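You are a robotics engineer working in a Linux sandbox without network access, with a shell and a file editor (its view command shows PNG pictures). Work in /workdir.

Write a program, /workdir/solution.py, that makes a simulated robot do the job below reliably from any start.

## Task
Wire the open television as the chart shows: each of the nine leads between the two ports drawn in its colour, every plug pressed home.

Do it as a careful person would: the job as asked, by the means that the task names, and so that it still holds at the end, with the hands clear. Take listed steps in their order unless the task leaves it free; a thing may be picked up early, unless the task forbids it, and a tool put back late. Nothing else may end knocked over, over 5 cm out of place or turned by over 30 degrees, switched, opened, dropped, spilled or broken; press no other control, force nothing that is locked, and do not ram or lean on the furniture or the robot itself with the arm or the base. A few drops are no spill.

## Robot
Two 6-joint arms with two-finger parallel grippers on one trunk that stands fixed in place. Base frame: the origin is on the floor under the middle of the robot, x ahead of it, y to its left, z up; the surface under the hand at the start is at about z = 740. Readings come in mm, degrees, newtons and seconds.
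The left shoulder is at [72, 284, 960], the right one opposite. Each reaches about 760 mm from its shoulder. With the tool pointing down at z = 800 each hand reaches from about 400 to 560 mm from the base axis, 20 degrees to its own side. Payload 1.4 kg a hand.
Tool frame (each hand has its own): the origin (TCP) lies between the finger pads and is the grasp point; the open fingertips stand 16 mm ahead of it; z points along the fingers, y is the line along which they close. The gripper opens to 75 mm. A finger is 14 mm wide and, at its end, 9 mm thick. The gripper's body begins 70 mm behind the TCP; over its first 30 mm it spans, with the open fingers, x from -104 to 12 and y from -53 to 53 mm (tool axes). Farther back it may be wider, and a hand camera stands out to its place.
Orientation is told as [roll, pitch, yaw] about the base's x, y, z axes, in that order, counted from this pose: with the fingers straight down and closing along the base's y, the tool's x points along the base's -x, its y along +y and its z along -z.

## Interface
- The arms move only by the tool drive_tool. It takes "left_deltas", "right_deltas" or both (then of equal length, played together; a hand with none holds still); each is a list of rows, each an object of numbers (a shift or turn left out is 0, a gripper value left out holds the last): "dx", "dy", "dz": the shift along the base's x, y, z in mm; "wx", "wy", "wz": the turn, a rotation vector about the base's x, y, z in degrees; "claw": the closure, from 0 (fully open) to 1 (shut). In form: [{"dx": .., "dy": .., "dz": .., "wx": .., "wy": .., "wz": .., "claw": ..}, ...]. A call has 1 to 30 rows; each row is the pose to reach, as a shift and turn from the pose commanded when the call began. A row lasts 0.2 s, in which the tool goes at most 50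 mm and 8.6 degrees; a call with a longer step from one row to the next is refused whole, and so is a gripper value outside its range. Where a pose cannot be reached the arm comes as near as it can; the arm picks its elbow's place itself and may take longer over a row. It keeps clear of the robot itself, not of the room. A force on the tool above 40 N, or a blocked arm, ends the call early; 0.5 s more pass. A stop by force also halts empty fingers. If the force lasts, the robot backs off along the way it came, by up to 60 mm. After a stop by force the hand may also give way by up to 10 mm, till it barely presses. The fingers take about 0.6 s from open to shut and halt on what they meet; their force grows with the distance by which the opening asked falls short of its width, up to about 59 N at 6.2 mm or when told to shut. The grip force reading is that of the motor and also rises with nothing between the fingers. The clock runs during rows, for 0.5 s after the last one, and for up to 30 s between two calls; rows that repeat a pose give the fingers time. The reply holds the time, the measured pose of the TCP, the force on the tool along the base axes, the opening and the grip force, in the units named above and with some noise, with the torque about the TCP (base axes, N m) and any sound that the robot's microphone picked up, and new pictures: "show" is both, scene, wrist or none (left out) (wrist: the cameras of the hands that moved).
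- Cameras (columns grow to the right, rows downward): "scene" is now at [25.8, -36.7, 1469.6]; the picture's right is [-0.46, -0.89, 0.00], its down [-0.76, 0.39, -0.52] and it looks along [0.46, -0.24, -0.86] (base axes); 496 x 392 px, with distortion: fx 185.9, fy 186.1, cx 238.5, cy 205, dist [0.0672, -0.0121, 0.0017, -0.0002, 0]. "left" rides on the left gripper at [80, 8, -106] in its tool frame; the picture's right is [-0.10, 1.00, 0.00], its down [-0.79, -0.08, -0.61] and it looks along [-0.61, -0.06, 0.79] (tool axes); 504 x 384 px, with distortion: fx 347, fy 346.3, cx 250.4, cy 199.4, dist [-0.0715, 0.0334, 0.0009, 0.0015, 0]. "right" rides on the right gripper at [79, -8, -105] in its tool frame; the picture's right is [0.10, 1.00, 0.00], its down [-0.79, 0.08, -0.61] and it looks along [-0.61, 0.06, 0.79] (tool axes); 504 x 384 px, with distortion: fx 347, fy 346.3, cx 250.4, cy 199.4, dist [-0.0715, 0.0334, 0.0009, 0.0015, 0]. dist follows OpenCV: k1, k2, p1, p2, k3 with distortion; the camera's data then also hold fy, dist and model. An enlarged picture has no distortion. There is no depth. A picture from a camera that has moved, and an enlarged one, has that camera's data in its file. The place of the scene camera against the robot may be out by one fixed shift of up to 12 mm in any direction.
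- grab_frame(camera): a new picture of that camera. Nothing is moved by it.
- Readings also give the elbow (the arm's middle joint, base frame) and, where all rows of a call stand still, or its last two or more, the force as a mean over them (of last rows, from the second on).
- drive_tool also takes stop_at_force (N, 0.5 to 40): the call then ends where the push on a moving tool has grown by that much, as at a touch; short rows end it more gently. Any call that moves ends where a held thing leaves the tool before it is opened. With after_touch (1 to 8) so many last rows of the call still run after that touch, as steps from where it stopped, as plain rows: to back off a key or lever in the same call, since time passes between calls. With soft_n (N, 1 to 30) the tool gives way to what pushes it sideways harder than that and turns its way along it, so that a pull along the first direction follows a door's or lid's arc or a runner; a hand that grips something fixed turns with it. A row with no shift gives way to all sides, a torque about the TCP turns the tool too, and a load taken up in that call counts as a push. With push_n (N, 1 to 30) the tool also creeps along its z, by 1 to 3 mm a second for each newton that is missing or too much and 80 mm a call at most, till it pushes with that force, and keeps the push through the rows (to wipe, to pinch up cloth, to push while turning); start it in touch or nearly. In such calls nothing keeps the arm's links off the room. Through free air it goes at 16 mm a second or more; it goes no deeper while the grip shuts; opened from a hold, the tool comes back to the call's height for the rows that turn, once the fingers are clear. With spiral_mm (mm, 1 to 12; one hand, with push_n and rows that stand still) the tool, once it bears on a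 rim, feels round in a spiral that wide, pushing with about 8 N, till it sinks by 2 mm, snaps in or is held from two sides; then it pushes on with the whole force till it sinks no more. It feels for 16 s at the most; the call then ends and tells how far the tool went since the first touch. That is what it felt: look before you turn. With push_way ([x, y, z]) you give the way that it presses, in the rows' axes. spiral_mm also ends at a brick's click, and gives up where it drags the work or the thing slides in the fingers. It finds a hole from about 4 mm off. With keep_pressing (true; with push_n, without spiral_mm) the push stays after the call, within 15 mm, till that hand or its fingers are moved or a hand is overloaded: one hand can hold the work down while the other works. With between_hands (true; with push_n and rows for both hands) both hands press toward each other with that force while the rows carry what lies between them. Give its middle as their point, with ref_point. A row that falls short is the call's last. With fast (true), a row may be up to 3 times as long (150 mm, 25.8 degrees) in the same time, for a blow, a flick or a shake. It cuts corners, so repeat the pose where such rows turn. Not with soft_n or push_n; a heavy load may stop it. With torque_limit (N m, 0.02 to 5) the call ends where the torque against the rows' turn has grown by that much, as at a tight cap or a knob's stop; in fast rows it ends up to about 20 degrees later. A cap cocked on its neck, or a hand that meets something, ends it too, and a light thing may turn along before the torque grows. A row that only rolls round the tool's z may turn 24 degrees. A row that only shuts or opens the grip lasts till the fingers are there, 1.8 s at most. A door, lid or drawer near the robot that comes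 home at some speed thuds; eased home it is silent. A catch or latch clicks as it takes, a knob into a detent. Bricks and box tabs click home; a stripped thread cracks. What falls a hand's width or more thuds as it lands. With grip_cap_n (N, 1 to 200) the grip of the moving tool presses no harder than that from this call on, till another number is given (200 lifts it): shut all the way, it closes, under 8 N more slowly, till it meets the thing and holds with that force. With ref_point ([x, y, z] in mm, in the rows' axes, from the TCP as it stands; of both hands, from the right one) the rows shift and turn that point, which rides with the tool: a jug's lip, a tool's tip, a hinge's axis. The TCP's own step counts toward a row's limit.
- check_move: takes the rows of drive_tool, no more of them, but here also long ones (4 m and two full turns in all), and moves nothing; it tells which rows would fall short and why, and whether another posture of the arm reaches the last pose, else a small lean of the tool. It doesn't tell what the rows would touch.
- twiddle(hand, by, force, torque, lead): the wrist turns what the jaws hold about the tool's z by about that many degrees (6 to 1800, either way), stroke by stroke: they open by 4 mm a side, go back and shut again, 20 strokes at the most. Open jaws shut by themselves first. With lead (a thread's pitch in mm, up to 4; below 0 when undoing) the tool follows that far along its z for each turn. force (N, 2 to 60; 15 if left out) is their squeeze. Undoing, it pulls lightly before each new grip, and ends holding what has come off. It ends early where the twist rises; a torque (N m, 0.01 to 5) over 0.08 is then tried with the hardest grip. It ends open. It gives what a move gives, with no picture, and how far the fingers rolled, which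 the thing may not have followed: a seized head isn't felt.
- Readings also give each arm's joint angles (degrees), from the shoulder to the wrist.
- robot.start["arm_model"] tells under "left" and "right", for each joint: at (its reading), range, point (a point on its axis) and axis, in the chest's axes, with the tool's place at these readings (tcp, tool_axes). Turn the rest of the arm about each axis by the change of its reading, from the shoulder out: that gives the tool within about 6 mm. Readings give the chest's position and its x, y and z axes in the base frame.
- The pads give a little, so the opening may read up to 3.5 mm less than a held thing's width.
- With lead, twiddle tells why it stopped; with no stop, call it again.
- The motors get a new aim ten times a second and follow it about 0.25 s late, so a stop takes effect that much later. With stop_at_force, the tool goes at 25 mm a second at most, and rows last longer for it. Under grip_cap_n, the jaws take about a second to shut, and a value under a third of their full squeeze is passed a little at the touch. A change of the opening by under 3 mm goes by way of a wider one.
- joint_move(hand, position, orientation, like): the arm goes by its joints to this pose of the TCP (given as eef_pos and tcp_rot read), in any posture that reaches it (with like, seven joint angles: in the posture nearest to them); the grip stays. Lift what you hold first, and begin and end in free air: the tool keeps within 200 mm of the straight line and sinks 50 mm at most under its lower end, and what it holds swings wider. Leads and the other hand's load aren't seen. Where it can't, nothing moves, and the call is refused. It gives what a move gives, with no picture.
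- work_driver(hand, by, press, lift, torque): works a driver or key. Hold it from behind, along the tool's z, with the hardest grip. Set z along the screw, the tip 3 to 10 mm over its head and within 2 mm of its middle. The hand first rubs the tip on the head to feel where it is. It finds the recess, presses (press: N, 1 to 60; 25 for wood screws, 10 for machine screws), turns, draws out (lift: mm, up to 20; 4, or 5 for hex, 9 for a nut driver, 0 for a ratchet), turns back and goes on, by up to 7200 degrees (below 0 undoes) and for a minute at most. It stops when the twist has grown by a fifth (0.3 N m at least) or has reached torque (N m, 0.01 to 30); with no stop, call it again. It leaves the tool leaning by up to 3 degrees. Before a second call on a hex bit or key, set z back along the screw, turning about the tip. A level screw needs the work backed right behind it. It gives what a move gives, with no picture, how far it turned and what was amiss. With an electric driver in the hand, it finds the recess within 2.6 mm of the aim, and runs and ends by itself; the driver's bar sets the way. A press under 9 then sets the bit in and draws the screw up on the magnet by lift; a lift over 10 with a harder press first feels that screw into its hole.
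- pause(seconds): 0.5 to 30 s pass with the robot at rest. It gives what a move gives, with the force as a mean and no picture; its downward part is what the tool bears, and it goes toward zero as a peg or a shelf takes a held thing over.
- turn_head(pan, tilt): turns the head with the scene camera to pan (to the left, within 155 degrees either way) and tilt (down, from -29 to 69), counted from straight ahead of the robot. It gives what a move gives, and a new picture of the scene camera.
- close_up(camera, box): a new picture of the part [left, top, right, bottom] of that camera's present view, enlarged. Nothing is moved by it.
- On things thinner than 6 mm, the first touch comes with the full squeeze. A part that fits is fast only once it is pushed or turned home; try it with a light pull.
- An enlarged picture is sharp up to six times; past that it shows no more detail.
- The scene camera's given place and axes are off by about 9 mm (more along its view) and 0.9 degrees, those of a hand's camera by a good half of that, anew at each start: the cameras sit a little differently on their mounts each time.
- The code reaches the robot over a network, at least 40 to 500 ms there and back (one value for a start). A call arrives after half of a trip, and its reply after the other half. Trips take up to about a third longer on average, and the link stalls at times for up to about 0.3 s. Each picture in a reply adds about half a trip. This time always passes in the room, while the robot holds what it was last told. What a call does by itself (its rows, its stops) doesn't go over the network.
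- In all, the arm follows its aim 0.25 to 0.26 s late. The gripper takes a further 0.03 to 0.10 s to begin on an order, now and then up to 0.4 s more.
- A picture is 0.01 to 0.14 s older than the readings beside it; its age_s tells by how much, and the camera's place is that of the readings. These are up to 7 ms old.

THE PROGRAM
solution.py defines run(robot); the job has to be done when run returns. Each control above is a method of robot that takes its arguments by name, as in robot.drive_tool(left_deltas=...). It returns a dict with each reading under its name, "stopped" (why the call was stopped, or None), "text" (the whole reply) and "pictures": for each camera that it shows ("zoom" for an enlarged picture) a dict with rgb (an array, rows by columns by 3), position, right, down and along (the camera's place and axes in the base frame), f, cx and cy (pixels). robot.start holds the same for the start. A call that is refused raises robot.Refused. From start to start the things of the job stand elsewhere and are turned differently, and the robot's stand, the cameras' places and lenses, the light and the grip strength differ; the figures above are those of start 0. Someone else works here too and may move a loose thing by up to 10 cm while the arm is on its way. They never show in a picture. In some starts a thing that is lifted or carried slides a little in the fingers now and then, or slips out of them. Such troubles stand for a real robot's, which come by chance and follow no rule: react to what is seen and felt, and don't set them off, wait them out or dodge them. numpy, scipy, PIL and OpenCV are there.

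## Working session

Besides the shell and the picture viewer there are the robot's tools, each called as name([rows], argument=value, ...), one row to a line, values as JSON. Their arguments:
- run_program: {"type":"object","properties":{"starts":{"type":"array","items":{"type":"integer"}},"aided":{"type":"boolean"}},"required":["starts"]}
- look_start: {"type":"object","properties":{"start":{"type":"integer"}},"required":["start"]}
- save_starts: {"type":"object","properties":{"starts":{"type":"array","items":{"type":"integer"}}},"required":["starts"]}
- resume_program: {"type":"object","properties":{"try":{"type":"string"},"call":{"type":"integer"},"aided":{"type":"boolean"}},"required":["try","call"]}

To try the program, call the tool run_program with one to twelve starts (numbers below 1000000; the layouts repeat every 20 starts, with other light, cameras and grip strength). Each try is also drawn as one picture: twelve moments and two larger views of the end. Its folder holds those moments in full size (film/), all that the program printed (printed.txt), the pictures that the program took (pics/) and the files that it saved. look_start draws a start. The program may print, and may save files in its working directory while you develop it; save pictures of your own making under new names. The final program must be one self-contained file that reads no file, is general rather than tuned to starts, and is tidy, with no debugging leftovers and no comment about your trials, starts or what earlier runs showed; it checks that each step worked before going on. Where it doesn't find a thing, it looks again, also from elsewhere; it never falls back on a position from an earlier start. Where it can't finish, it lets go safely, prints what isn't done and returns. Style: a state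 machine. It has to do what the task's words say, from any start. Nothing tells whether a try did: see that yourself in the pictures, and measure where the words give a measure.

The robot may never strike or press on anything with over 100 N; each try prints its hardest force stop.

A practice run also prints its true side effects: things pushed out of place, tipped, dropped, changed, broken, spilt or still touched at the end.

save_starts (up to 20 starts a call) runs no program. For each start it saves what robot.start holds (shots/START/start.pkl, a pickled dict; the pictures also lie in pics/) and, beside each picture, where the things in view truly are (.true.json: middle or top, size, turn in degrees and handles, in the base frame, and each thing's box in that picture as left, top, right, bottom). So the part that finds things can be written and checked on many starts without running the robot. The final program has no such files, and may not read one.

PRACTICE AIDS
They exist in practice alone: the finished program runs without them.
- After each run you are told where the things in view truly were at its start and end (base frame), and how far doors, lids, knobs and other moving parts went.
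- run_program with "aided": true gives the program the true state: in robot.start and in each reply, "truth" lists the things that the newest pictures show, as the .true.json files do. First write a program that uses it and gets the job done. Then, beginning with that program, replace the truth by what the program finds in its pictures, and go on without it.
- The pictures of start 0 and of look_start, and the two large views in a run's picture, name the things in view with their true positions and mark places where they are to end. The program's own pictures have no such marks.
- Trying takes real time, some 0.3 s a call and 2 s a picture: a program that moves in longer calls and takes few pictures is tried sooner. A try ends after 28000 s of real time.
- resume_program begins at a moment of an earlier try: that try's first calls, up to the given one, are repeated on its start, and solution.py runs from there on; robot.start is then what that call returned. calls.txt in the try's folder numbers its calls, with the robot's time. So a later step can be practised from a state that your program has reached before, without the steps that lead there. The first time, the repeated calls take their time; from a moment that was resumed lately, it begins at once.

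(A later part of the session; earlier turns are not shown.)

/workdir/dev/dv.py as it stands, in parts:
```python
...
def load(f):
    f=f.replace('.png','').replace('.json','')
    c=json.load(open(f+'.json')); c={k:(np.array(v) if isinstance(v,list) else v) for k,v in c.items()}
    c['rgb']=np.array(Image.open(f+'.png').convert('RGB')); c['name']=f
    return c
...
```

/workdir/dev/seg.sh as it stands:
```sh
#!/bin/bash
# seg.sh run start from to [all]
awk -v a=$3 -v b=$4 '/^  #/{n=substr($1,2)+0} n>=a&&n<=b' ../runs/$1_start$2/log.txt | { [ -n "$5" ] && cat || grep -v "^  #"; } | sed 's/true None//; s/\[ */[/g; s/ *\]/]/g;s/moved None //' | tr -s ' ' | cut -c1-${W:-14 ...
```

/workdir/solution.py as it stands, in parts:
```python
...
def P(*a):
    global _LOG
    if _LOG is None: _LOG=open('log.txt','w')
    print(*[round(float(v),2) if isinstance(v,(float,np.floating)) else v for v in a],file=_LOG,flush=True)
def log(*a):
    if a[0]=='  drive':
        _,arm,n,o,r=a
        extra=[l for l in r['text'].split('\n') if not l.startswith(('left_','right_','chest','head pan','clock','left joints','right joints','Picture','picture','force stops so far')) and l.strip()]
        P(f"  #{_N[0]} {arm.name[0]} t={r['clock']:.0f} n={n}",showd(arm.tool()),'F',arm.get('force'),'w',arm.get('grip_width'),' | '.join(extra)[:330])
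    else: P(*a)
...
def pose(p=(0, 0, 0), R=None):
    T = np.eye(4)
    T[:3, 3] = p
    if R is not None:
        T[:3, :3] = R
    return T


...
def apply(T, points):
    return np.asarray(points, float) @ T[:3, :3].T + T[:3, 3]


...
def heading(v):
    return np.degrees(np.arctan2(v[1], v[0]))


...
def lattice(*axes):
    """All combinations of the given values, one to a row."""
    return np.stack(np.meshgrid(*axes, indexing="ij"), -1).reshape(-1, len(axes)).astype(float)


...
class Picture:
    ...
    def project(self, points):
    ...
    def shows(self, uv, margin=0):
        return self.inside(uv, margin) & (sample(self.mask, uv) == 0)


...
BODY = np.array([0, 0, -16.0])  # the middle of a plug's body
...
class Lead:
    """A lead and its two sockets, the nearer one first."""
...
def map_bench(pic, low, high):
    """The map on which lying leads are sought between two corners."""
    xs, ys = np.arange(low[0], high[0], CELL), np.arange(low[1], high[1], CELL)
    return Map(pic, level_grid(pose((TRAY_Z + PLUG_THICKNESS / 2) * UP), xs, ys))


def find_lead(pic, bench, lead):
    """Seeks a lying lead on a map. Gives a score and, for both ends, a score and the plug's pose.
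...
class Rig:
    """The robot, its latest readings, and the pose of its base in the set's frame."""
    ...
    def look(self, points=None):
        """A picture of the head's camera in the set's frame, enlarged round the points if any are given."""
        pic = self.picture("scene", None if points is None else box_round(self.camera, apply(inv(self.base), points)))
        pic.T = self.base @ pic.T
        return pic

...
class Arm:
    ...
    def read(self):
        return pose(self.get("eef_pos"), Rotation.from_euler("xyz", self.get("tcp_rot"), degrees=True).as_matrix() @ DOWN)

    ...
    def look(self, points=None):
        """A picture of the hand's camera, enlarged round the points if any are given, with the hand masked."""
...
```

View /workdir/dev/a.png

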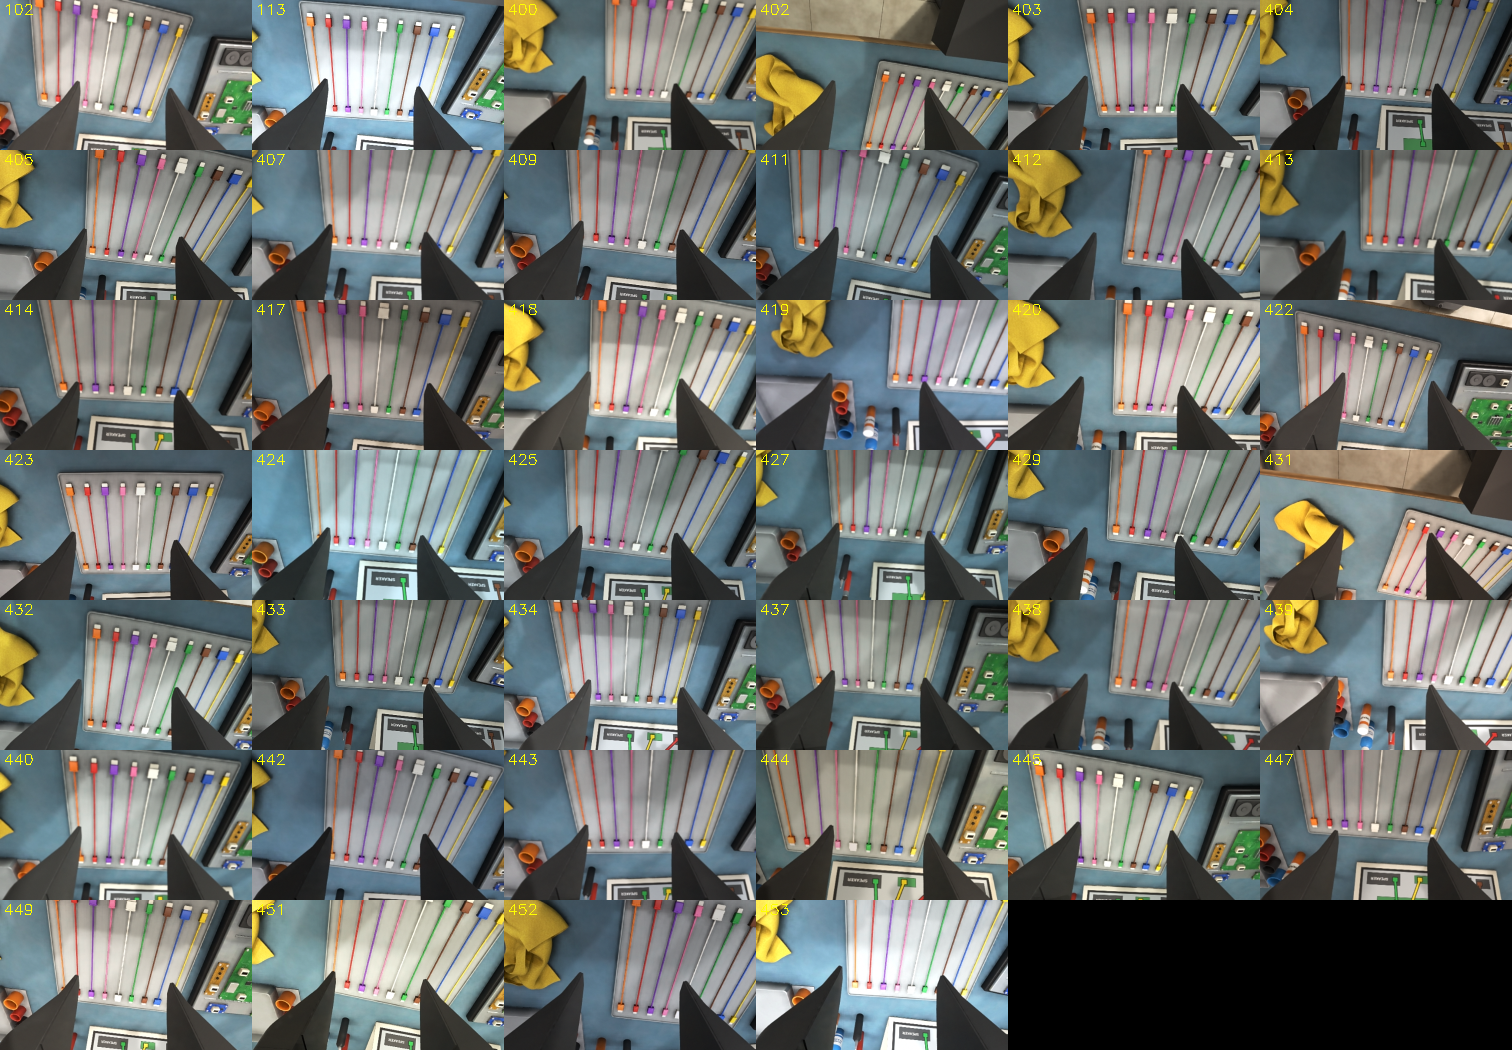

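```bash
cd /workdir/dev; cat > hf.py <<'E'
import pickle,json,sys,glob,os,numpy as np
from multiprocessing import Pool
G={};exec(open('../solution.py').read(),G);globals().update({k:v for k,v in G.items() if not k.startswith('__')})
PAIRS=dict(pink=(14,17),blue=(13,16),purple=(12,15),white=(10,9),orange=(8,11),brown=(3,7),red=(2,6),yellow=(1,5),green=(0,4))
class F:
    class Refused(Exception): pass
    def grab_frame(s,camera): return dict(text='',pictures=s.start['pictures'])
def one(s):
    f=F();f.start=pickle.load(open(f'/workdir/shots/{s}/start.pkl','rb'))
    rig=Rig(f);rig.base=pose([0,0,-788]);pic=rig.right.look()
    tr=json.load(open(f'/workdir/shots/{s}/pics/000_right.true.json'))['things']
    ps=np.array([t['centre'] for t in tr if t['name'].endswith('plug')]);far=ps[:,0].max()
    bench=map_bench(pic,np.array([far-330,ps[:,1].min()-60,0]),np.array([far+50,ps[:,1].max()+60,0]));out=[]
    for col in ('white','pink','brown','orange'):
        c=[np.array(t['centre']) for t in tr if t['name']==col+' plug' and t['centre'][0]>far-100]
        if not c: continue
        vis=pic.shows(pic.project(c[0]-[0,0,788]+lattice([-20,15],[-15,15],[0]))).all()
        sc,ends=find_lead(pic,bench,Lead(col,PAIRS[col]));own,P=max(ends,key=lambda e:e[1][0,3])
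        d=apply(P,BODY)[:2]-c[0][:2]
        out.append(f"{col[:3]}{'' if vis else '(h)'} {sc:.2f}/{own:.1f} {d[0]:.0f},{d[1]:.0f} {heading(P[:3,2]):.0f}")
    return s,int(np.median(np.exp(bench.log[bench.seen]).mean(-1))-12),out
if __name__=='__main__':
    ss=sorted(s for s in(int(os.path.basename(d)) for d in glob.glob('../shots/*')) if s>=100)
    for r in Pool(2).imap(one,ss): print(r[0],r[1],' | '.join(r[2]))
E
time python hf.py
```

```text
102 168 whi 1.45/0.9 22,-15 -10 | bro 1.94/1.2 24,-10 0
113 201 whi 0.18/0.5 10,4 -120 | bro 2.04/1.1 3,4 0
400 144 whi(h) 2.08/1.2 -22,-10 0 | bro(h) 1.50/0.0 -20,-14 0
402 113 whi(h) 0.80/1.0 16,-38 -120 | bro(h) 0.67/0.0 -1,-53 -8
403 139 whi 2.00/1.1 -28,5 10
404 111 whi 1.52/1.1 10,-9 0 | bro(h) 2.04/1.2 6,-10 0
405 130 whi 2.02/1.1 -32,-6 0 | bro(h) 1.63/0.0 -22,-17 -8
407 154 whi 1.33/0.9 -21,3 0 | bro(h) 0.73/0.0 -1,-7 -4
409 129 whi 1.62/1.1 -6,3 0 | bro(h) 1.71/1.2 -6,2 -2
411 118 whi 2.00/1.1 -20,-2 -10 | bro 1.98/1.1 -25,-4 -10
412 142 whi(h) 1.67/0.0 10,7 0 | bro(h) 1.49/1.2 18,6 0
413 121 whi(h) 1.37/1.1 6,0 2 | bro(h) 1.54/1.2 -4,-2 2
414 123 whi 1.59/1.2 0,1 2 | bro 1.70/1.2 -6,0 2
417 115 whi 2.07/1.2 -9,5 0 | bro 2.22/1.3 -10,4 0
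418 164 whi 1.59/1.0 12,-0 0 | bro(h) 1.57/0.0 2,1 0
419 173 whi(h) 1.17/1.1 -12,30 6 | bro 1.22/1.1 -18,32 5
420 182 whi(h) 1.48/0.0 -16,-9 0 | bro(h) 1.74/0.0 -17,-21 -2
422 139 whi 1.30/0.0 11,-12 -6 | bro 1.95/1.2 28,-10 0
423 143 whi 1.72/1.0 -34,5 10 | bro 1.94/1.2 -38,1 10
424 170 whi 0.53/1.0 30,70 90 | bro(h) 1.58/1.2 5,-6 0
425 123 whi 1.46/1.2 -28,-8 -4 | bro(h) 1.95/1.1 -32,-13 0
427 125 whi 1.43/1.0 -21,3 0 | bro 1.35/1.2 -22,0 0
429 138 whi(h) 0.64/0.4 26,147 80 | bro 1.76/1.3 2,5 -2
431 157 whi(h) 0.45/0.4 -200,150 70 | bro(h) 1.56/1.1 -313,-62 80
432 154 whi 1.62/1.0 29,9 0 | bro(h) 1.11/0.0 12,15 0
433 120 whi 1.69/1.2 6,-2 0 | bro(h) 1.75/1.2 0,-2 0
434 152 whi 1.80/1.1 0,6 0 | bro 2.09/1.1 -6,4 0
437 137 whi 1.52/1.1 -12,6 0 | bro 1.49/1.1 -12,5 0
438 140 whi(h) 0.90/0.8 26,-34 100 | bro 1.61/1.2 4,-10 0
439 176 whi(h) 0.76/0.9 -14,28 5 | bro 1.66/1.2 -16,30 5
440 148 whi 2.01/1.2 -18,-10 0 | bro(h) 1.66/1.1 -24,-14 0
442 133 whi 1.71/1.0 19,-16 0 | bro(h) 1.37/0.0 11,-19 -5
443 137 whi 1.31/1.1 -22,4 6 | bro(h) 0.65/0.0 8,2 5
444 148 whi 0.85/0.9 12,-3 -2 | bro 1.76/1.3 10,2 0
445 142 whi 1.90/1.1 -32,-12 0 | bro 1.86/1.1 -38,-16 0
447 126 whi 1.68/1.2 -14,-2 0 | bro 1.74/1.2 -18,-2 -1
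449 173 whi 1.21/0.9 -8,-2 100 | bro 2.22/1.3 -10,2 0
451 188 whi 0.73/0.8 -10,4 -110 | bro(h) 1.78/0.0 -12,-1 -10
452 141 whi(h) 1.50/0.0 9,9 0 | bro(h) 1.48/0.0 11,3 -1
453 215 whi 0.18/0.2 6,2 -130 | bro(h) 0.61/0.0 19,-1 2
real	0m49.116s
user	1m27.617s
sys	0m5.983s
```

```bash
cd /workdir/dev; grep -n "^SPOTS\|^ARCH" old9/p6_work.py; grep -n "def stand_plug" -A14 old9/p6_work.py; cat tk2.py | head -30; for s in 100 103 104 105 107 109 111 112 113 117 119; do echo == $s; grep -E "aside|STATE take|  close|wrong|SETBACK take|STATE carry |STATE hand_over" ../runs/058_start$s/log.txt | awk '/aside/{a=$2} /STATE take/{n++;c=$3;f=1} /STATE carry|STATE hand_over/{f=0} /close/{if(f==1){if(!(c in seen)){print c,"aside",a,$0; seen[c]=1}; f=2}}' | sed 's/\[ */[/g' | tr -s ' '| cut -c1-170; done
```

```text
11:SPOTS = np.array([(76, -72, CHASSIS[4]), (78, -28, BOARD_Z)])  # free places on the set, where a plug is stood on its tip
13:ARCH = [(53, 197, 15), (75, 182, 15), (112, 150, 18), (138, 95, 30)]  # the same, and the cable's rise there
114:def stand_plug(arm, lead):
115-    """Lowers the hanging plug onto its spot and bends the cable aside in an arch, so that it stands on its tip."""
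116-    spot = spot_for(lead)
117-    arm.move(arm.eased(over_spot(arm, spot, 53, 260, 15)), pace=25)
118-    arm.sight_set()
119-    measure_held(arm, lead, [view_held(arm)], 2, span(40, 8), 1.0)
120-    arm.settle(over_spot(arm, spot, 53, 225, 15), 2, 2)
121-    arm.move(*[over_spot(arm, spot, *step) for step in ARCH], pace=10)
122-
123-
124-def fit_loose(pic, lead, plug, reach, depth, floor=None):
125-    """Fits a plug that may be turned any way, within a reach and a depth of the pose given, or with its tip on a floor."""
126-    sways = (span(10, 10), span(30, 10), span(30, 15)) if reach > 10 else ([0], span(10, 10), span(12, 12))
127-    shifts = lattice(span(reach, reach / 13), span(reach, reach / 13), span(2 * depth, 10) if floor is None else [0])
128-    spread = leeway((6, 6, 6), (4, 5, 6), ray_to(pic, plug), depth if floor is None else 1.0)
import glob,re,pickle
from all import *
import collections
out=[]
for d in sorted(glob.glob('/workdir/runs/056_start*')):
    L=open(d+'/log.txt').read().split('STATE ')
    for i,seg in enumerate(L):
        if seg.startswith('take ') and L[i-1].startswith('stand') and L[i-2].startswith('pick'):
            ns=re.findall(r'  close (\d+)',seg);ok='SETBACK' not in seg
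            w=[float(x) for x in re.findall(r'wrong (\S+)',seg)];ang=int(re.search(r'angle (\S+)',seg)[1])
            ks=[pickle.load(open(f'{d}/k{int(n):04d}close.pkl','rb')) for n in ns]
            ti=[np.degrees(np.arctan2(k['P'][1,2],-k['P'][2,2])) for k in ks]
            h=re.findall(r'  held \d+ a (\S+) .*?sh (\S+)',L[i+1]) if ok else []
            st=re.search(r'truth standing (.*)',L[i-1])[1];st=eval(st);st=min(st,key=lambda t:t[0][2])[2] if st else None
            out.append((d[-2:],ks[0]['col'][:3],int(ns[0]),ok,ang,len(w),st,ks[0]['P'][:2,3].round(),np.round(ti),[k['truth'] and k['truth'][2] for k in ks][-1],np.round([k['share'] for k in ks],1),h[-1] if h else None))
print(collections.Counter((o[5],o[3]) for o in out))
for o in out:
    if o[5]!=1 or not o[3] or abs(float(o[-1][0])-o[4])>9: print(*o)
print(collections.Counter((o[1],o[4]) for o in out))
X=np.array([o[7] for o in out if o[1]!='whi']);print(np.percentile(X,[0,5,25,50,75,95,100],axis=0))
for c in COLOURS: print(c,[tuple(map(int,(*o[7],o[8][0]))) for o in out if o[1]==c[:3]])
== 100
brown aside -16.0 close 88 [47.6 -74.8 -17.7] tilt 18.62 hd -78.51 moved [-8.6 -22.4 1.8 -3.2 -4.6 -12.2] sh 0.71 true 15
green aside -7.0 close 358 [58.3 -76.8 -17.7] tilt 19.55 hd -81.19 moved [-10.5 -11.7 2.3 -2.5 -5.6 -9.6] sh 0.76 true 17
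== 103
white aside -4.0 close 89 [93.8 -40.1 -11.2] tilt 24.21 hd -63.03 moved [-17.9 23.8 2.9 -6.9 -14.6 -34.9] sh 0.34 true 69
orange aside -0.25 close 276 [62.8 -67.9 -17.7] tilt 16.39 hd -75.59 moved [-1.9 -7.2 0. -3.3 -6.3 -13.4] sh 0.78 true None
== 104
brown aside 38.0 close 81 [94.1 -80.2 -17.7] tilt 10.16 hd -129.4 moved [-13.2 24.1 5.3 6.1 15.2 -3. ] sh 0.59 true 34
green aside -4.0 close 369 [58.6 -69. -17.7] tilt 16.25 hd -82.88 moved [-3. -11.4 0.3 -1.7 -5.2 -5.7] sh 0.93 true 19
== 105
blue aside 12.5 close 82 [67.7 -68.1 -17.7] tilt 16.36 hd -74.78 moved [-2.2 -2.3 0.1 -3.5 -6.3 -14.6] sh 0.83 true 17
red aside -8.5 close 200 [50.8 -66.1 -17.7] tilt 15.59 hd -71.54 moved [-0.2 -19.2 -0.3 -4.2 -5.5 -16.3] sh 0.86 true None
== 107
brown aside 6.5 close 69 [66.6 -71.8 -17.7] tilt 17.2 hd -78.47 moved [-5.5 -3.4 1.7 -3.7 2.8 -10.3] sh 0.74 true 16
green aside 2.0 close 179 [64.9 -70.3 -17.7] tilt 15.86 hd -83.38 moved [-4.2 -5.1 1.2 -2.2 4.1 -9.7] sh 0.8 true 14
== 109
brown aside -8.5 close 89 [51.8 -69.8 -17.7] tilt 16.42 hd -83.54 moved [-3.4 -18.2 1.8 -3.2 15.5 -10.1] sh 0.69 true 17
== 111
brown aside -22.0 close 97 [43.7 -72.7 -17.7] tilt 17.76 hd -71.66 moved [-6.7 -26.3 0.9 -4.4 -7.7 -18.5] sh 0.68 true 18
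purple aside -5.5 close 360 [58.8 -69.7 -17.7] tilt 16.23 hd -79.23 moved [-3.7 -11.2 0.3 -2.6 -6.1 -7.3] sh 0.75 true None
== 112
red aside -8.5 close 66 [62. -69.2 -17.7] tilt 14.94 hd -83.72 moved [-3.2 -8. 0.3 -1.3 -4.9 -7. ] sh 0.83 true None
yellow aside -5.5 close 206 [59.8 -74.4 -17.7] tilt 18.59 hd -82.07 moved [-8.3 -10.2 1.2 -2.1 -8.5 -6.4] sh 0.85 true 20
== 113
pink aside 3.5 close 91 [69.1 -70.4 -17.7] tilt 14.46 hd -80.37 moved [-4.3 -0.9 0.5 -2. -4.5 -11.4] sh 0.84 true None
== 117
brown aside -13.0 close 86 [52.9 -72.6 -17.7] tilt 17.46 hd -82.26 moved [-6.1 -17.1 2.6 -2.9 8.5 -7.5] sh 0.81 true 25
== 119
brown aside 11.75 close 92 [76.2 -76.8 -17.7] tilt 19.45 hd -79.31 moved [-9.8 6.2 4.4 -4.2 6.5 -10.2] sh 0.72 true 16
green aside -2.5 close 210 [67.2 -72.5 -17.7] tilt 17.01 hd -82.78 moved [-6.5 -2.8 0.8 -1.7 -7. -6.8] sh 0.73 true 15
```

```bash
cd /workdir/dev; W=150 ./seg.sh 058 105 196 204; W=150 ./seg.sh 058 109 86 101; W=150 ./seg.sh 058 117 82 90; W=150 ./seg.sh 058 103 78 90;  W=150 ./seg.sh 058 103 116 180; W=150 ./seg.sh 058 112 202 250
```

```text
sight left 0 [3.8 0.8 1.7 -0.7 0.3 0.4] 0.83
 close 200 [50.8 -66.1 -17.7] tilt 15.59 hd -71.54 moved [-0.2 -19.2 -0.3 -4.2 -5.5 -16.3] sh 0.86 
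 wrong 0.0
 close 202 [43.3 -66.9 -17.7] tilt 14.86 hd -96.5 moved [1.4 -7.4 -0.4 6.5 0.8 18.6] sh 0.06 
 close 204 [55.8 -69.5 -17.7] tilt 17.34 hd -53.71 moved [-4.5 3.8 1.3 -5.3 -0.3 10.5] sh 0.09 
SETBACK take its plug isn't where it should be
STATE recover red 403.6

 close 89 [51.8 -69.8 -17.7] tilt 16.42 hd -83.54 moved [-3.4 -18.2 1.8 -3.2 15.5 -10.1] sh 0.69 true 17
 wrong 15.68
 close 92 [52.7 -70.9 -17.7] tilt 12.89 hd -56.23 moved [-1. 0.8 0.6 -9.1 19.8 1.] sh 0.84 true 11
 wrong 21.23
 close 96 [53.7 -75.1 -17.7] tilt 25.93 hd -55.03 moved [-3.7 0. 2.4 -9.7 7.9 -5.5] sh 0.92 true 16
 wrong 10.27
 close 99 [55.1 -71.4 -17.7] tilt 27.85 hd -45.36 moved [2.8 2.7 -1. -4.6 -1.5 -25.4] sh 0.23 true 74
 close 101 [56.1 -71.5 -17.7] tilt 29.23 hd -42.54 moved [2.4 3.6 -0.7 -6.2 -2.5 -23.4] sh 0.25 true 74
SETBACK take its plug isn't where it should be
STATE recover brown 233.1

sight left 0 [3.3 -1. 3.1 0.4 0.1 0.] 0.86
 close 86 [52.9 -72.6 -17.7] tilt 17.46 hd -82.26 moved [-6.1 -17.1 2.6 -2.9 8.5 -7.5] sh 0.81 true 25
 wrong 8.69
 close 88 [56.5 -76.3 -17.7] tilt 17.3 hd -65.51 moved [-4. 3. 1.2 -5. 0.1 -17.4] sh 0.01 true 71
 close 90 [55. -77.8 -17.7] tilt 17.19 hd -73.09 moved [-5.2 1.3 1.6 -2.8 0.1 -16.3] sh 0.01 true 77
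SETBACK take its plug isn't where it should be
STATE recover brown 215.8

 moved 0
 truth standing [([317.0, 8.0, 789.0], -159.0, 22), ([329.0, -143.0, 864.0], 179.0, 57)]
STATE take white 186.3
angle 18
sight left 20 [3.4 -1.7 -2.4 0.1 1.8 -0.1] 0.89
sight left 0 [1.4 -1.1 1.7 -0.2 -0.3 0.3] 0.86
 close 89 [93.8 -40.1 -11.2] tilt 24.21 hd -63.03 moved [-17.9 23.8 2.9 -6.9 -14.6 -34.9] sh 0.34 true 69
SETBACK take its plug isn't where it should be
STATE recover white 199.8

 moved 11
 truth standing [([331.0, 4.0, 788.0], -158.0, 25), ([340.0, -144.0, 866.0], 179.0, 57)]
STATE take white 249.5
angle 18
sight left 20 [-2.3 0.3 -0.8 0.5 0.4 -0.] 0.87
sight left 0 [2. -0.1 1. -0.4 -0.4 0.1] 0.83
 close 128 [72.5 -32.8 -11.2] tilt 21.81 hd -62.49 moved [-10.7 2.5 1.6 -8. -11.3 -22.2] sh 0.79 true 25
 wrong 0.0
 close 130 [72.8 -36.1 -11.2] tilt 23.01 hd -56.61 moved [-3. -1.1 1.1 -2.3 -1. -3.3] sh 0.68 true 25
 close 132 [74. -36.1 -11.2] tilt 22.64 hd -62.18 moved [-0.5 1.1 0.2 2.2 0.2 1.5] sh 0.68 true 25
 close 134 [73.9 -36.1 -11.2] tilt 22.38 hd -59.37 moved [0. -0.1 -0. -1.1 0.3 -4.4] sh 0.67 true 25
STATE carry white 275.9
 held 139 a 17.76 grip [0.2 -0.2 12.8] moved [0.1 -0.1 -0.1] sh 0.64 tilt 23.12 true 25
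bearing [-70. 20. 0.] 3.84
bearing [-85. 30. 0.] 3.26
bearing [-85. 30. 0.] 3.35
bearing [-70. 30. 0.] 3.2
bearing [-70. 20. 0.] 3.29
STATE insert white 284.9
sight left 20 [0.7 -2.5 -0.8 0.7 0.7 -0.1] 0.88
sight left 0 [-0.3 -0.3 -0.1 0. 0.1 0.1] 0.89
 held 146 a 19.54 grip [0. -0.1 12.6] moved [0.5 0. -0.3] sh 0.7 tilt 2.03 true 2
 lean 0 27.59
 held 148 a 19.55 grip [0. -0.2 12.6] moved [-0. -0. 0.] sh 0.72 tilt 0.18 true 4
 slot 148 [0.5 0.1 0.5] sh 1.0
 land [0.2 0.1 -0.]
 press 3 -5.28 0
 MISS touched -5.28 now [-4. 0.8 -5.3]
 miss 151 [120. 174.8 -5.3] tilt 0.86 hd 166.37 sh 0 true 3
 held 153 a 17.52 grip [3.1 -0. 7.3] moved [-0.5 -0.1 0.4] sh 0.67 tilt 0.81 true 3
 lean 0 32.99
 held 155 a 17.95 grip [3.2 -0. 7.3] moved [0.2 0. 0.1] sh 0.63 tilt 0.34 true 2
 slot 155 [0.1 0.1 0.1] sh 1.0
 land [-0.7 0.2 0.3]
 press 3 -2.05 0
 press 14.0 -9.45 1
SEATED white 10
STATE hand_over white 313.9
 held 162 a -92.77 grip [20.3 -0.1 16.8] moved [1.2 -0.1 0.9] sh 0.59 tilt 71.29 true 65
meeting [-60. -45. 0. -15. 100. 95. 7.]
sight right 20 [-0.2 -2.7 2.2 1.7 0.4 0.9] 0.89
 held 167 a -90.37 grip [21.6 0. 14.5] moved [-1.6 0.2 -1.2] sh 0.74 tilt 42.1 true 39
 close 169 [162.8 108. 98.8] tilt 42.1 hd -58.64 moved [14.2 -0.1 -17.6 -0.7 0.2 1.2] sh 0.67 true 39
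 close 171 [163.5 108.7 97.8] tilt 42.4 hd -58.64 moved [1. 0.7 0.6 -0.1 -0.3 0.2] sh 0.65 true 39
 close 173 [161.6 107.3 97.] tilt 43.45 hd -58.03 moved [-0.2 -2.4 0.7 -0.7 -0.9 0.7] sh 0.63 true 39
 close 176 [162.3 106.3 96.6] tilt 43.83 hd -59.25 moved [-0.5 0.3 1.1 0.7 -0.6 -0.5] sh 0.56 true 39
SETBACK hand_over the fingers missed its plug
STATE recover white 340.1
STATE resume white 343.5
STATE hand_over white 343.5
 held 181 a -83.14 grip [21.6 0. 13.7] moved [1.4 -0. -0.2] sh 0.81 tilt 35.11 true 39
meeting [-60. -35. 0. -15. 120. 95. 7.]

sight left 0 [2.7 2.3 2.2 -0.2 0.8 0.4] 0.8
 close 206 [59.8 -74.4 -17.7] tilt 18.59 hd -82.07 moved [-8.3 -10.2 1.2 -2.1 -8.5 -6.4] sh 0.85 true 20
 wrong 0.0
 close 208 [59.7 -77.1 -17.7] tilt 18.75 hd -79.4 moved [-2.6 -0.4 0.9 -0.9 -0.1 -1.9] sh 0.93 true 20
 close 210 [59.1 -78.5 -17.7] tilt 18.54 hd -79.88 moved [-1.2 -0.9 0.4 0.2 0.2 0.] sh 0.85 true 20
 close 213 [59.3 -78.7 -17.7] tilt 18.28 hd -81.42 moved [-0.2 0.2 0.1 0.5 0.3 0.3] sh 0.86 true 20
STATE carry yellow 443.1
 held 218 a 7.98 grip [-1.7 -0.3 11.1] moved [-0.2 -0.3 0.2] sh 0.86 tilt 19.59 true 20
bearing [-70. 20. 0.] 4.0
bearing [-85. 30. 0.] 3.24
bearing [-100. 20. 0.] 3.51
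bearing [-85. 20. 0.] 3.75
bearing [-70. 20. 0.] 4.0
STATE insert yellow 453.2
sight left 20 [1.6 -1.3 -3.1 0.9 -0.6 -0.5] 0.79
sight left 0 [-0. -0.4 0.1 -0.1 -0.1 0.] 0.78
 held 225 a 7.72 grip [-1.7 -0.1 11.2] moved [-0.1 0.2 0.1] sh 0.98 tilt 0.26 true 0
 lean 0 8.53
 held 228 a 7.75 grip [-1.7 -0. 11.1] moved [0.1 0. -0.1] sh 0.82 tilt 0.6 true 0
 slot 228 [-0.2 0.6 -0.2] sh 0.7
 land [1.6 -1.6 0.4]
 land [0.2 -1.5 0.5]
 land [1.4 -0.7 1.1]
 press 3 -3.06 2
 press 14.0 -5.46 2
 press 2 -3.47 2
 MISS touched -3.06 now [0.2 -0.4 -3.5]
 miss 237 [-3.8 79.6 -3.5] tilt 0.57 hd -88.61 sh 0 true 0
 held 239 a 10.33 grip [-0.8 -0.1 8.6] moved [0.3 -0.2 -0.2] sh 0.55 tilt 2.73 true 1
 held 239 a 32.72 grip [-2.4 0. 9.5] moved [5.1 0.1 -0.7] sh 0.72 tilt 25.06 true 1
 lean 12 -2.89
 held 242 a 32.71 grip [-2.4 0. 9.5] moved [0. -0. -0.] sh 0.59 tilt 12.04 true 13
 slot 242 [1.2 -0.6 1.5] sh 1.0
 land [-0.5 -0.5 0.8]
 press 3 -1.22 2
 press 14.0 -2.82 2
 press 2 -0.81 2
 MISS touched -1.22 now [0.3 -0.6 -0.8]
 miss 247 [-3.7 79.4 -0.8] tilt 11.55 hd 179.85 sh 0 true 13
 held 249 a 39.31 grip [-2.2 0.1 9.1] moved [1.8 0. -0.] sh 0.47 tilt 18.45 true 13
 held 249 a 58.75 grip [-2.5 0.9 10.8] moved [4.7 0.9 0.1] sh 0.59 tilt 37.89 true 13
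 lean -12 -5.27
SETBACK insert its plug didn't go in
STATE recover yellow 503.9
STATE resume yellow 503.9
```

```bash
cd /workdir/dev; python kv.py 058 112:228:held 112:237:miss 112:239:held 112:242:held 103:148:held 103:151:miss 103:153:held 103:169 103:171 103:176 109:89 109:96; grep -n "def right_plug" -A16 old9/p6_work.py; python tk2.py | cut -c1-330
```

```text
170:def right_plug(left, right, lead, plug, angle, fit):
171-    """Looks at the standing plug and rights it by its cable, till the left hand can take it. Gives its pose."""
172-    place = plug[:3, 3]
173-    for again in (True, True, False):
174-        plug = close_in(left, lead, plug, held_at(angle), APPROACH[:1], fit)
175-        wrong = np.degrees(np.arctan2(plug[1, 2], -plug[2, 2])) - standing_tilt(angle)
176-        log("   wrong", wrong)
177-        if abs(wrong) > (45 if again else 20) or abs(plug[0, 2]) > 0.35 or abs(plug[0, 3] - place[0]) > 22:
178-            raise Setback("its plug doesn't stand upright")
179-        if not again or abs(wrong) < 11:
180-            return plug
181-        pull = np.clip(-wrong / 0.85, -25, 25)
182-        right.move(pose(pull * unit((right.plug() - plug)[:3, 3] * [1, 1, 0])) @ right.tool(), pace=8)
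183-        plug = nudge(np.array([0, 0, 0, 0.85 * pull, 0, 0]), plug[:3, 3]) @ plug
184-
185-
186-def take_body(arm, lead, plug, angle, stages, fit):
Counter({(1, True): 57, (2, True): 39, (3, True): 5, (0, False): 2, (3, False): 2, (1, False): 2, (2, False): 1})
80 pin 73 True 18 2 None [ 65. -54.] [ 19. -12.  -7.  -7.  -7.] None [0.7 0.8 0.8 0.8 0.9] ('17.4', '0.65')
80 bro 208 True -3 2 5 [ 62. -60.] [ -3. -16. -17. -17. -21.] 18 [0.7 0.8 0.9 0.8 0.7] ('-5.51', '0.8')
80 blu 430 True 18 2 3 [ 66. -60.] [ -3.  -6.  -5. -12.  -6.] 9 [0.7 0.8 0.8 0.7 0.9] ('25.4', '0.7')
80 red 535 True 9 2 None [ 62. -61.] [ -0. -10.  -5. -10.  -6.] None [0.8 0.8 0.8 0.8 0.8] ('9.82', '0.49')
80 pur 643 True 18 2 None [ 65. -60.] [ -3. -10.  -6. -12.  -7.] None [0.7 0.7 0.8 0.7 0.9] ('20.28', '0.67')
80 yel 753 True 9 2 2 [ 67. -58.] [ 6. -9. -5. -8. -5.] 10 [0.7 0.6 0.8 0.8 0.8] ('5.24', '0.59')
80 gre 952 True 3 1 0 [ 68. -61.] [-5. -2. -6.  5.] 1 [0.7 0.7 0.6 0.7] ('-11.75', '0.66')
82 pin 58 True 18 2 None [ 67. -57.] [  7. -12. -11. -14. -19.] None [0.7 0.7 0.7 0.7 0.8] ('15.75', '0.79')
82 bro 159 True 9 1 0 [ 69. -61.] [ -9.   1.   3. -12.] 7 [0.7 0.6 0.7 0.8] ('-2.85', '0.86')
82 whi 256 True 18 3 9 [ 69. -15.] [  6. -27. -18. -20. -14. -20.] 18 [0.7 0.8 0.9 0.6 0.5 0.7] ('12.88', '0.8')
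82 yel 671 False 9 0 57 [ 59. -54.] [-44.] 68 [0.] None
82 ora 813 True 18 2 None [ 69. -56.] [ 8. -8. -6. -5. -9.] None [0.8 0.8 0.9 0.9 0.9] ('12.17', '0.72')
82 gre 917 True 6 2 5 [ 67. -55.] [ 10. -17.  -3. -10.  -2.] 10 [0.7 0.7 0.8 0.8 0.7] ('10.41', '0.58')
83 pin 77 True 18 2 None [ 65. -59.] [  5. -15. -12. -12. -13.] None [0.7 0.7 0.7 0.7 0.6] ('12.09', '0.71')
83 bro 191 True 3 2 1 [ 66. -60.] [ -2. -12. -13. -18.  -5.] 9 [0.7 0.6 0.8 0.7 0.7] ('11.21', '0.71')
83 whi 301 True 18 2 7 [59. -8.] [  4. -20.  -4.  -9. -14.] 7 [0.7 0.7 0.6 0.7 0.5] ('18.46', '0.69')
83 blu 399 True 18 2 0 [ 62. -58.] [  5. -13. -11. -11. -11.] 16 [0.7 0.7 0.8 0.8 0.8] ('16.0', '0.54')
83 red 506 True 12 2 None [ 66. -55.] [  8.  -9. -11.  -6.  -7.] None [0.7 0.6 0.7 0.8 0.8] ('6.18', '0.65')
84 pin 69 True 18 2 None [ 69. -59.] [-0. -5. -4.  9.  1.] None [0.7 0.7 0.8 0.7 0.5] ('-14.44', '0.64')
84 whi 291 False 18 3 8 [68. -8.] [ -4.  -3. -30. -37. -35.] 11 [0.7 0.7 0.8 0.5 0.5] None
84 pur 669 True 18 2 7 [ 69. -56.] [ 1. -6. -0.  2. -3.] 8 [0.8 0.6 0.8 0.7 0.7] ('14.52', '0.66')
84 gre 1041 True 6 2 3 [ 63. -54.] [ 14. -12. -10. -10. -15.] 15 [0.7 0.8 0.7 0.8 0.8] ('1.16', '0.64')
85 pin 86 True 18 2 None [ 61. -59.] [ -2. -17. -11. -14. -20.] None [0.8 0.7 0.8 0.7 0.7] ('14.8', '0.74')
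85 bro 207 True -3 2 6 [ 61. -61.] [ -7. -15. -16. -16. -17.] 15 [0.8 0.9 0.9 0.8 0.8] ('-3.68', '0.77')
85 whi 314 True 18 1 15 [ 70. -20.] [-14. -14. -16. -28.] 14 [1.  0.8 0.6 0.6] ('8.96', '0.57')
85 blu 419 True 18 2 0 [ 65. -57.] [-2. -9. -6. -7. -7.] 11 [0.8 0.8 0.9 0.8 0.9] ('13.06', '0.76')
85 yel 739 True 12 2 0 [ 65. -55.] [  8. -14.  -7.  -7.  -8.] 13 [0.7 0.7 0.8 0.8 0.8] ('11.05', '0.69')
87 bro 167 True -6 2 32 [ 50. -88.] [-35. -22. -22. -21. -24.] 21 [0.9 0.8 0.9 0.9 0.7] ('-11.91', '0.85')
87 whi 268 True 15 1 15 [ 70. -19.] [-14. -15. -20. -20.] 14 [0.9 0.8 0.8 0.6] ('25.63', '0.81')
87 yel 697 True 12 1 2 [ 67. -63.] [ -9. -10. -11.  -3.] 1 [0.7 0.7 0.8 0.7] ('22.01', '0.75')
89 pin 75 True 18 2 None [ 63. -57.] [ -2. -10.  -8.  -8. -10.] None [0.9 0.8 0.8 0.7 0.8] ('10.44', '0.75')
89 bro 186 True -15 2 6 [ 60. -60.] [ -4. -21. -26. -24. -22.] 24 [0.7 0.7 0.7 0.9 0.8] ('14.88', '0.48')
89 whi 310 False 12 2 0 [ 60. -29.] [-2.  0. 12.] 55 [0.8 0.4 0.4] None
89 blu 499 True 18 2 5 [ 58. -61.] [-4. -8. -7. -9. -9.] 10 [0.7 0.8 0.8 0.8 0.8] ('16.82', '0.73')
89 red 605 True -3 2 None [ 63. -60.] [ -5. -19. -16. -14. -19.] None [0.8 0.7 0.8 0.8 0.8] ('-4.73', '0.69')
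89 pur 751 True 18 2 None [ 63. -60.] [ -1. -10.  -6. -10.  -6.] None [0.7 0.7 0.8 0.7 0.8] ('18.05', '0.63')
89 yel 859 True -6 2 4 [ 64. -56.] [  2. -12. -15. -13. -19.] 18 [0.6 0.6 0.9 0.7 0.9] ('-13.25', '0.97')
89 ora 977 True 6 2 None [ 63. -60.] [ -2. -14. -17.  -7. -15.] None [0.7 0.6 0.8 0.8 0.8] ('-2.58', '0.81')
89 gre 1094 True -3 3 6 [ 63. -58.] [ -3.  -4. -21. -21. -24. -20.] 24 [0.7 0.7 0.8 0.8 0.8 0.7] ('-0.18', '0.72')
91 pin 67 True 18 2 None [ 60. -57.] [ -2. -10. -12.  -8. -10.] None [0.9 0.7 0.7 0.7 0.7] ('14.47', '0.64')
91 whi 287 True 18 2 11 [63. -6.] [ -1.  -9.  -8. -10.  -4.] 7 [0.7 0.8 0.7 0.6 0.4] ('17.71', '0.66')
91 blu 408 True 18 3 6 [ 66. -60.] [-2. 27.  2. -5. -2. -5.] 35 [0.7 0.7 0.5 0.5 0.5 0.4] ('6.07', '0.59')
91 red 593 False 15 0 None [ 54. -90.] [27.] 70 [0.3] None
92 whi 298 True 18 1 8 [ 72. -20.] [ -9.  -8. -11. -16.] 3 [0.8 0.9 0.7 0.5] ('35.83', '0.6')
92 yel 742 True 9 1 9 [ 71. -72.] [ -8.  -7.  -3. -11.] 10 [0.7 0.8 0.8 0.9] ('-0.71', '0.73')
94 pin 56 True 18 2 None [ 73. -55.] [  7. -21. -20. -16. -18.] None [0.7 0.8 0.9 0.9 0.7] ('17.7', '0.73')
94 bro 183 True -6 2 4 [ 72. -60.] [ -7. -19. -18. -15. -22.] 22 [0.8 0.6 0.7 0.7 1. ] ('-9.66', '0.68')
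98 pin 73 True 18 2 None [ 67. -54.] [ 11. -15. -11. -14. -13.] None [0.7 0.8 0.7 0.8 0.8] ('18.39', '0.67')
98 bro 191 True -12 3 0 [ 66. -59.] [ -1. -16. -30. -31. -32. -14.] 38 [0.6 0.7 0.7 0.7 0.7 0.6] ('6.28', '0.59')
98 whi 298 True 18 1 11 [ 68. -23.] [-10. -11. -18.  -7.] 10 [0.9 0.7 0.6 0.5] ('27.06', '0.67')
98 pur 871 True 18 2 None [ 66. -55.] [ 2. -7. -2. -1. -4.] None [0.8 0.7 0.8 0.6 0.6] ('9.27', '0.61')
98 yel 976 True 12 2 5 [ 63. -56.] [ 10.  -7. -12.  -3. -15.] 12 [0.6 0.5 0.7 0.8 0.8] ('2.23', '0.72')
98 gre 1245 True 12 2 0 [ 69. -55.] [ 11.  -9. -10.  -7.  -9.] 12 [0.8 0.8 0.8 0.8 0.8] ('6.81', '0.77')
99 pin 75 True 18 2 None [ 68. -59.] [-3. -7.  7. -4. -7.] None [0.8 0.8 0.6 0.6 0.7] ('10.28', '0.74')
99 bro 176 False -6 1 8 [ 40. -44.] [-47.] 69 [0.5] None
99 whi 347 True 18 2 8 [69. -6.] [-3. -4. -2.  5.  4.] 2 [0.8 0.8 0.7 0.7 0.6] ('15.42', '0.67')
99 blu 474 False 18 1 15 [ 70. -71.] [-17. -19. -20. -24.] 14 [0.8 0.7 0.4 0.5] None
99 red 586 True 9 1 None [ 69. -62.] [-12. -17. -23. -30.] None [0.7 0.7 0.6 0.5] ('-4.78', '0.56')
99 pur 913 True 18 3 None [ 73. -52.] [ 14. -29. -20. -20. -24. -31.] None [0.6 0.6 0.5 0.8 0.6 0.6] ('9.38', '0.73')
99 gre 1217 False 9 3 4 [ 67. -57.] [ 0. 13.  9.] 25 [0.7 0.5 0.6] None
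Counter({('pin', 18): 12, ('blu', 18): 12, ('pur', 18): 11, ('ora', 18): 11, ('whi', 18): 10, ('yel', 12): 8, ('gre', 6): 6, ('red', 12): 5, ('bro', -6): 4, ('yel', 9): 3, ('bro', -3): 2, ('red', 9): 2, ('gre', 3): 2, ('bro', 3): 2, ('red', 15): 2, ('gre', 9): 2, ('bro', 9): 1, ('whi', 15): 1, ('red', 6): 1, ('bro', -15): 1, ('w
[[ 40.   -90.  ]
 [ 58.75 -74.25]
 [ 63.   -67.  ]
 [ 66.   -61.  ]
 [ 69.   -58.  ]
 [ 73.   -54.  ]
 [ 78.   -44.  ]]
yellow [(67, -58, 6), (59, -54, -44), (63, -62, -5), (71, -72, -9), (65, -55, 8), (67, -63, -9), (64, -56, 2), (57, -61, -11), (71, -72, -8), (73, -62, -8), (63, -56, 10), (67, -58, -4)]
blue [(66, -60, -3), (73, -68, -14), (62, -58, 5), (62, -69, -11), (65, -57, -2), (67, -60, -7), (58, -61, -4), (66, -60, -2), (71, -74, -15), (72, -68, -14), (67, -67, -6), (70, -71, -17)]
brown [(62, -60, -3), (69, -61, -9), (66, -60, -2), (66, -74, -17), (61, -61, -7), (50, -88, -35), (60, -60, -4), (63, -60, -8), (78, -81, -18), (72, -60, -7), (66, -59, -1), (40, -44, -47)]
green [(68, -61, -5), (67, -55, 10), (71, -61, -8), (63, -54, 14), (68, -60, -7), (67, -61, -8), (63, -58, -3), (66, -60, -7), (68, -76, -15), (66, -61, -10), (69, -55, 11), (67, -57, 0)]
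white [(71, -11, -10), (69, -15, 6), (59, -8, 4), (68, -8, -4), (70, -20, -14), (70, -19, -14), (60, -29, -2), (63, -6, -1), (72, -20, -9), (72, -22, -11), (68, -23, -10), (69, -6, -3)]
pink [(65, -54, 19), (67, -57, 7), (65, -59, 5), (69, -59, 0), (61, -59, -2), (63, -61, -12), (63, -57, -2), (60, -57, -2), (74, -66, -9), (73, -55, 7), (67, -54, 11), (68, -59, -3)]
purple [(65, -60, -3), (70, -68, -16), (66, -60, -8), (69, -56, 1), (63, -67, -15), (64, -64, -12), (63, -60, -1), (64, -59, -10), (68, -70, -16), (72, -67, -14), (66, -55, 2), (73, -52, 14)]
red [(62, -61, 0), (68, -69, -17), (66, -55, 8), (73, -74, -16), (59, -62, -9), (62, -58, -7), (63, -60, -5), (54, -90, 27), (69, -70, -12), (70, -67, -13), (66, -70, -15), (69, -62, -12)]
orange [(71, -69, -14), (69, -56, 8), (68, -61, -9), (69, -75, -14), (66, -62, -7), (66, -64, -12), (63, -60, -2), (63, -64, -13), (69, -72, -15), (71, -64, -6), (68, -72, -10), (71, -65, -13)]
```

View /workdir/dev/a.png

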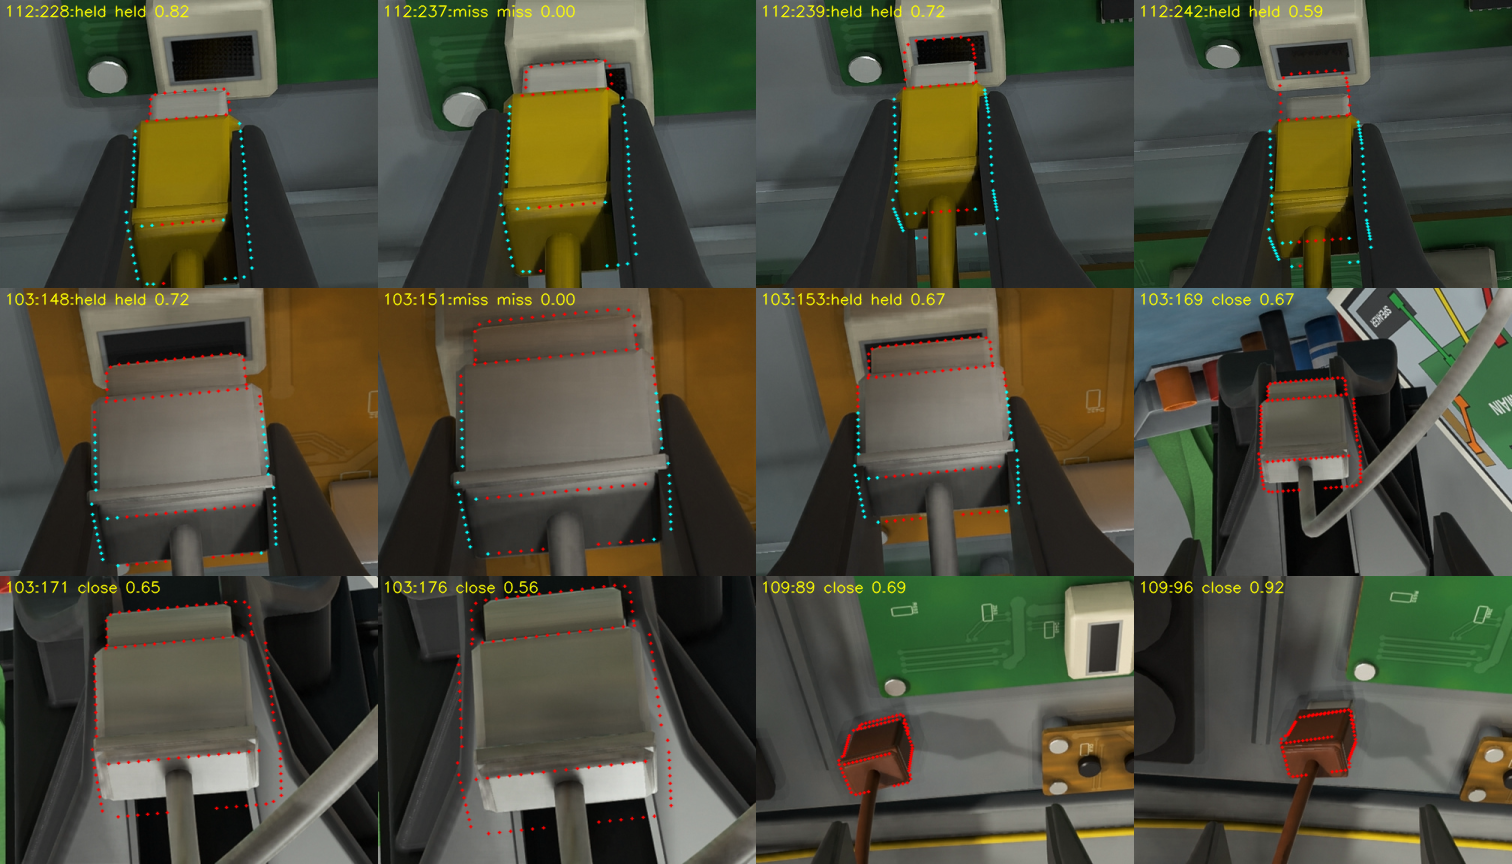

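```bash
cd /workdir/dev; grep -n "def standing_tilt" -A4 old9/p6_work.py; W=150 ./seg.sh 058 105 194 203 all | grep -v "^sight"; W=150 ./seg.sh 058 117 80 89 all| grep -v "^sight"; python kv.py 058 105:200 105:202 105:204 105:213 117:86 117:88 117:90 117:100 109:89 109:92 109:96 109:99
```

```text
165:def standing_tilt(angle):
166-    """The tilt at which a standing plug leaves both hands room, if the left one is to hold it at this angle."""
167-    return min(-15, angle - 17)
168-
169-
 #194 l t=387 n=26 [99.8 54.2 146.2 -20. -19.6 -87.8] F [-0.3 0.5 0.9] w 49.6 
 #196 l t=390 n=8 [70. -37.5 69.4 -20.3 -20. -88.5] F [1.4 -1.2 1.5] w 49.6 
 #198 l t=393 n=11 [69.3 -38.4 60.7 -20.2 -19.9 -88.3] F [1.1 -0.7 -0.2] w 32.6 
 #199 l t=395 n=11 [70.2 -35.5 55.9 -19.9 -19.6 -88.5] F [1.8 -1. -0.9] w 32.6 
 close 200 [50.8 -66.1 -17.7] tilt 15.59 hd -71.54 moved [-0.2 -19.2 -0.3 -4.2 -5.5 -16.3] sh 0.86 
 wrong 0.0
 #201 l t=400 n=13 [44.6 -43.9 28.7 -19.2 -26.6 -71.4] F [-1. 0.1 0.1] w 32.6 
 close 202 [43.3 -66.9 -17.7] tilt 14.86 hd -96.5 moved [1.4 -7.4 -0.4 6.5 0.8 18.6] sh 0.06 
 #203 l t=404 n=11 [46.2 -50.8 17. -19.1 -26.7 -71.4] F [-0.2 0.4 -0.1] w 32.6 
 close 204 [55.8 -69.5 -17.7] tilt 17.34 hd -53.71 moved [-4.5 3.8 1.3 -5.3 -0.3 10.5] sh 0.09 
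SETBACK take its plug isn't where it should be
STATE recover red 403.6

 #80 l t=198 n=25 [97.7 60.3 137.4 -13.2 -13.1 -88.7] F [-1.7 2. -0.3] w 49.9 
 #82 l t=201 n=8 [68.9 -37.7 62.4 -14.2 -14. -89.3] F [-1.5 2.1 1.1] w 49.9 
 #84 l t=204 n=11 [68.7 -38.5 56.1 -13.8 -13.5 -89.3] F [0. 0.3 0.2] w 36.0 
 #85 l t=207 n=11 [69.2 -38.3 56.9 -13.5 -13. -89.3] F [0.2 0.2 0.5] w 36.0 
 close 86 [52.9 -72.6 -17.7] tilt 17.46 hd -82.26 moved [-6.1 -17.1 2.6 -2.9 8.5 -7.5] sh 0.81 true 25
 wrong 8.69
 #87 l t=212 n=12 [51.7 -62.5 32.5 -6.2 -7. -81.7] F [-1.7 3.3 -0.1] w 36.0 
 close 88 [56.5 -76.3 -17.7] tilt 17.3 hd -65.51 moved [-4. 3. 1.2 -5. 0.1 -17.4] sh 0.01 true 71
 #89 l t=216 n=11 [52.5 -64.3 19.4 -6.2 -7. -81.8] F [-1.5 0.3 0.] w 36.0 
 close 90 [55. -77.8 -17.7] tilt 17.19 hd -73.09 moved [-5.2 1.3 1.6 -2.8 0.1 -16.3] sh 0.01 true 77
SETBACK take its plug isn't where it should be
STATE recover brown 215.8
```

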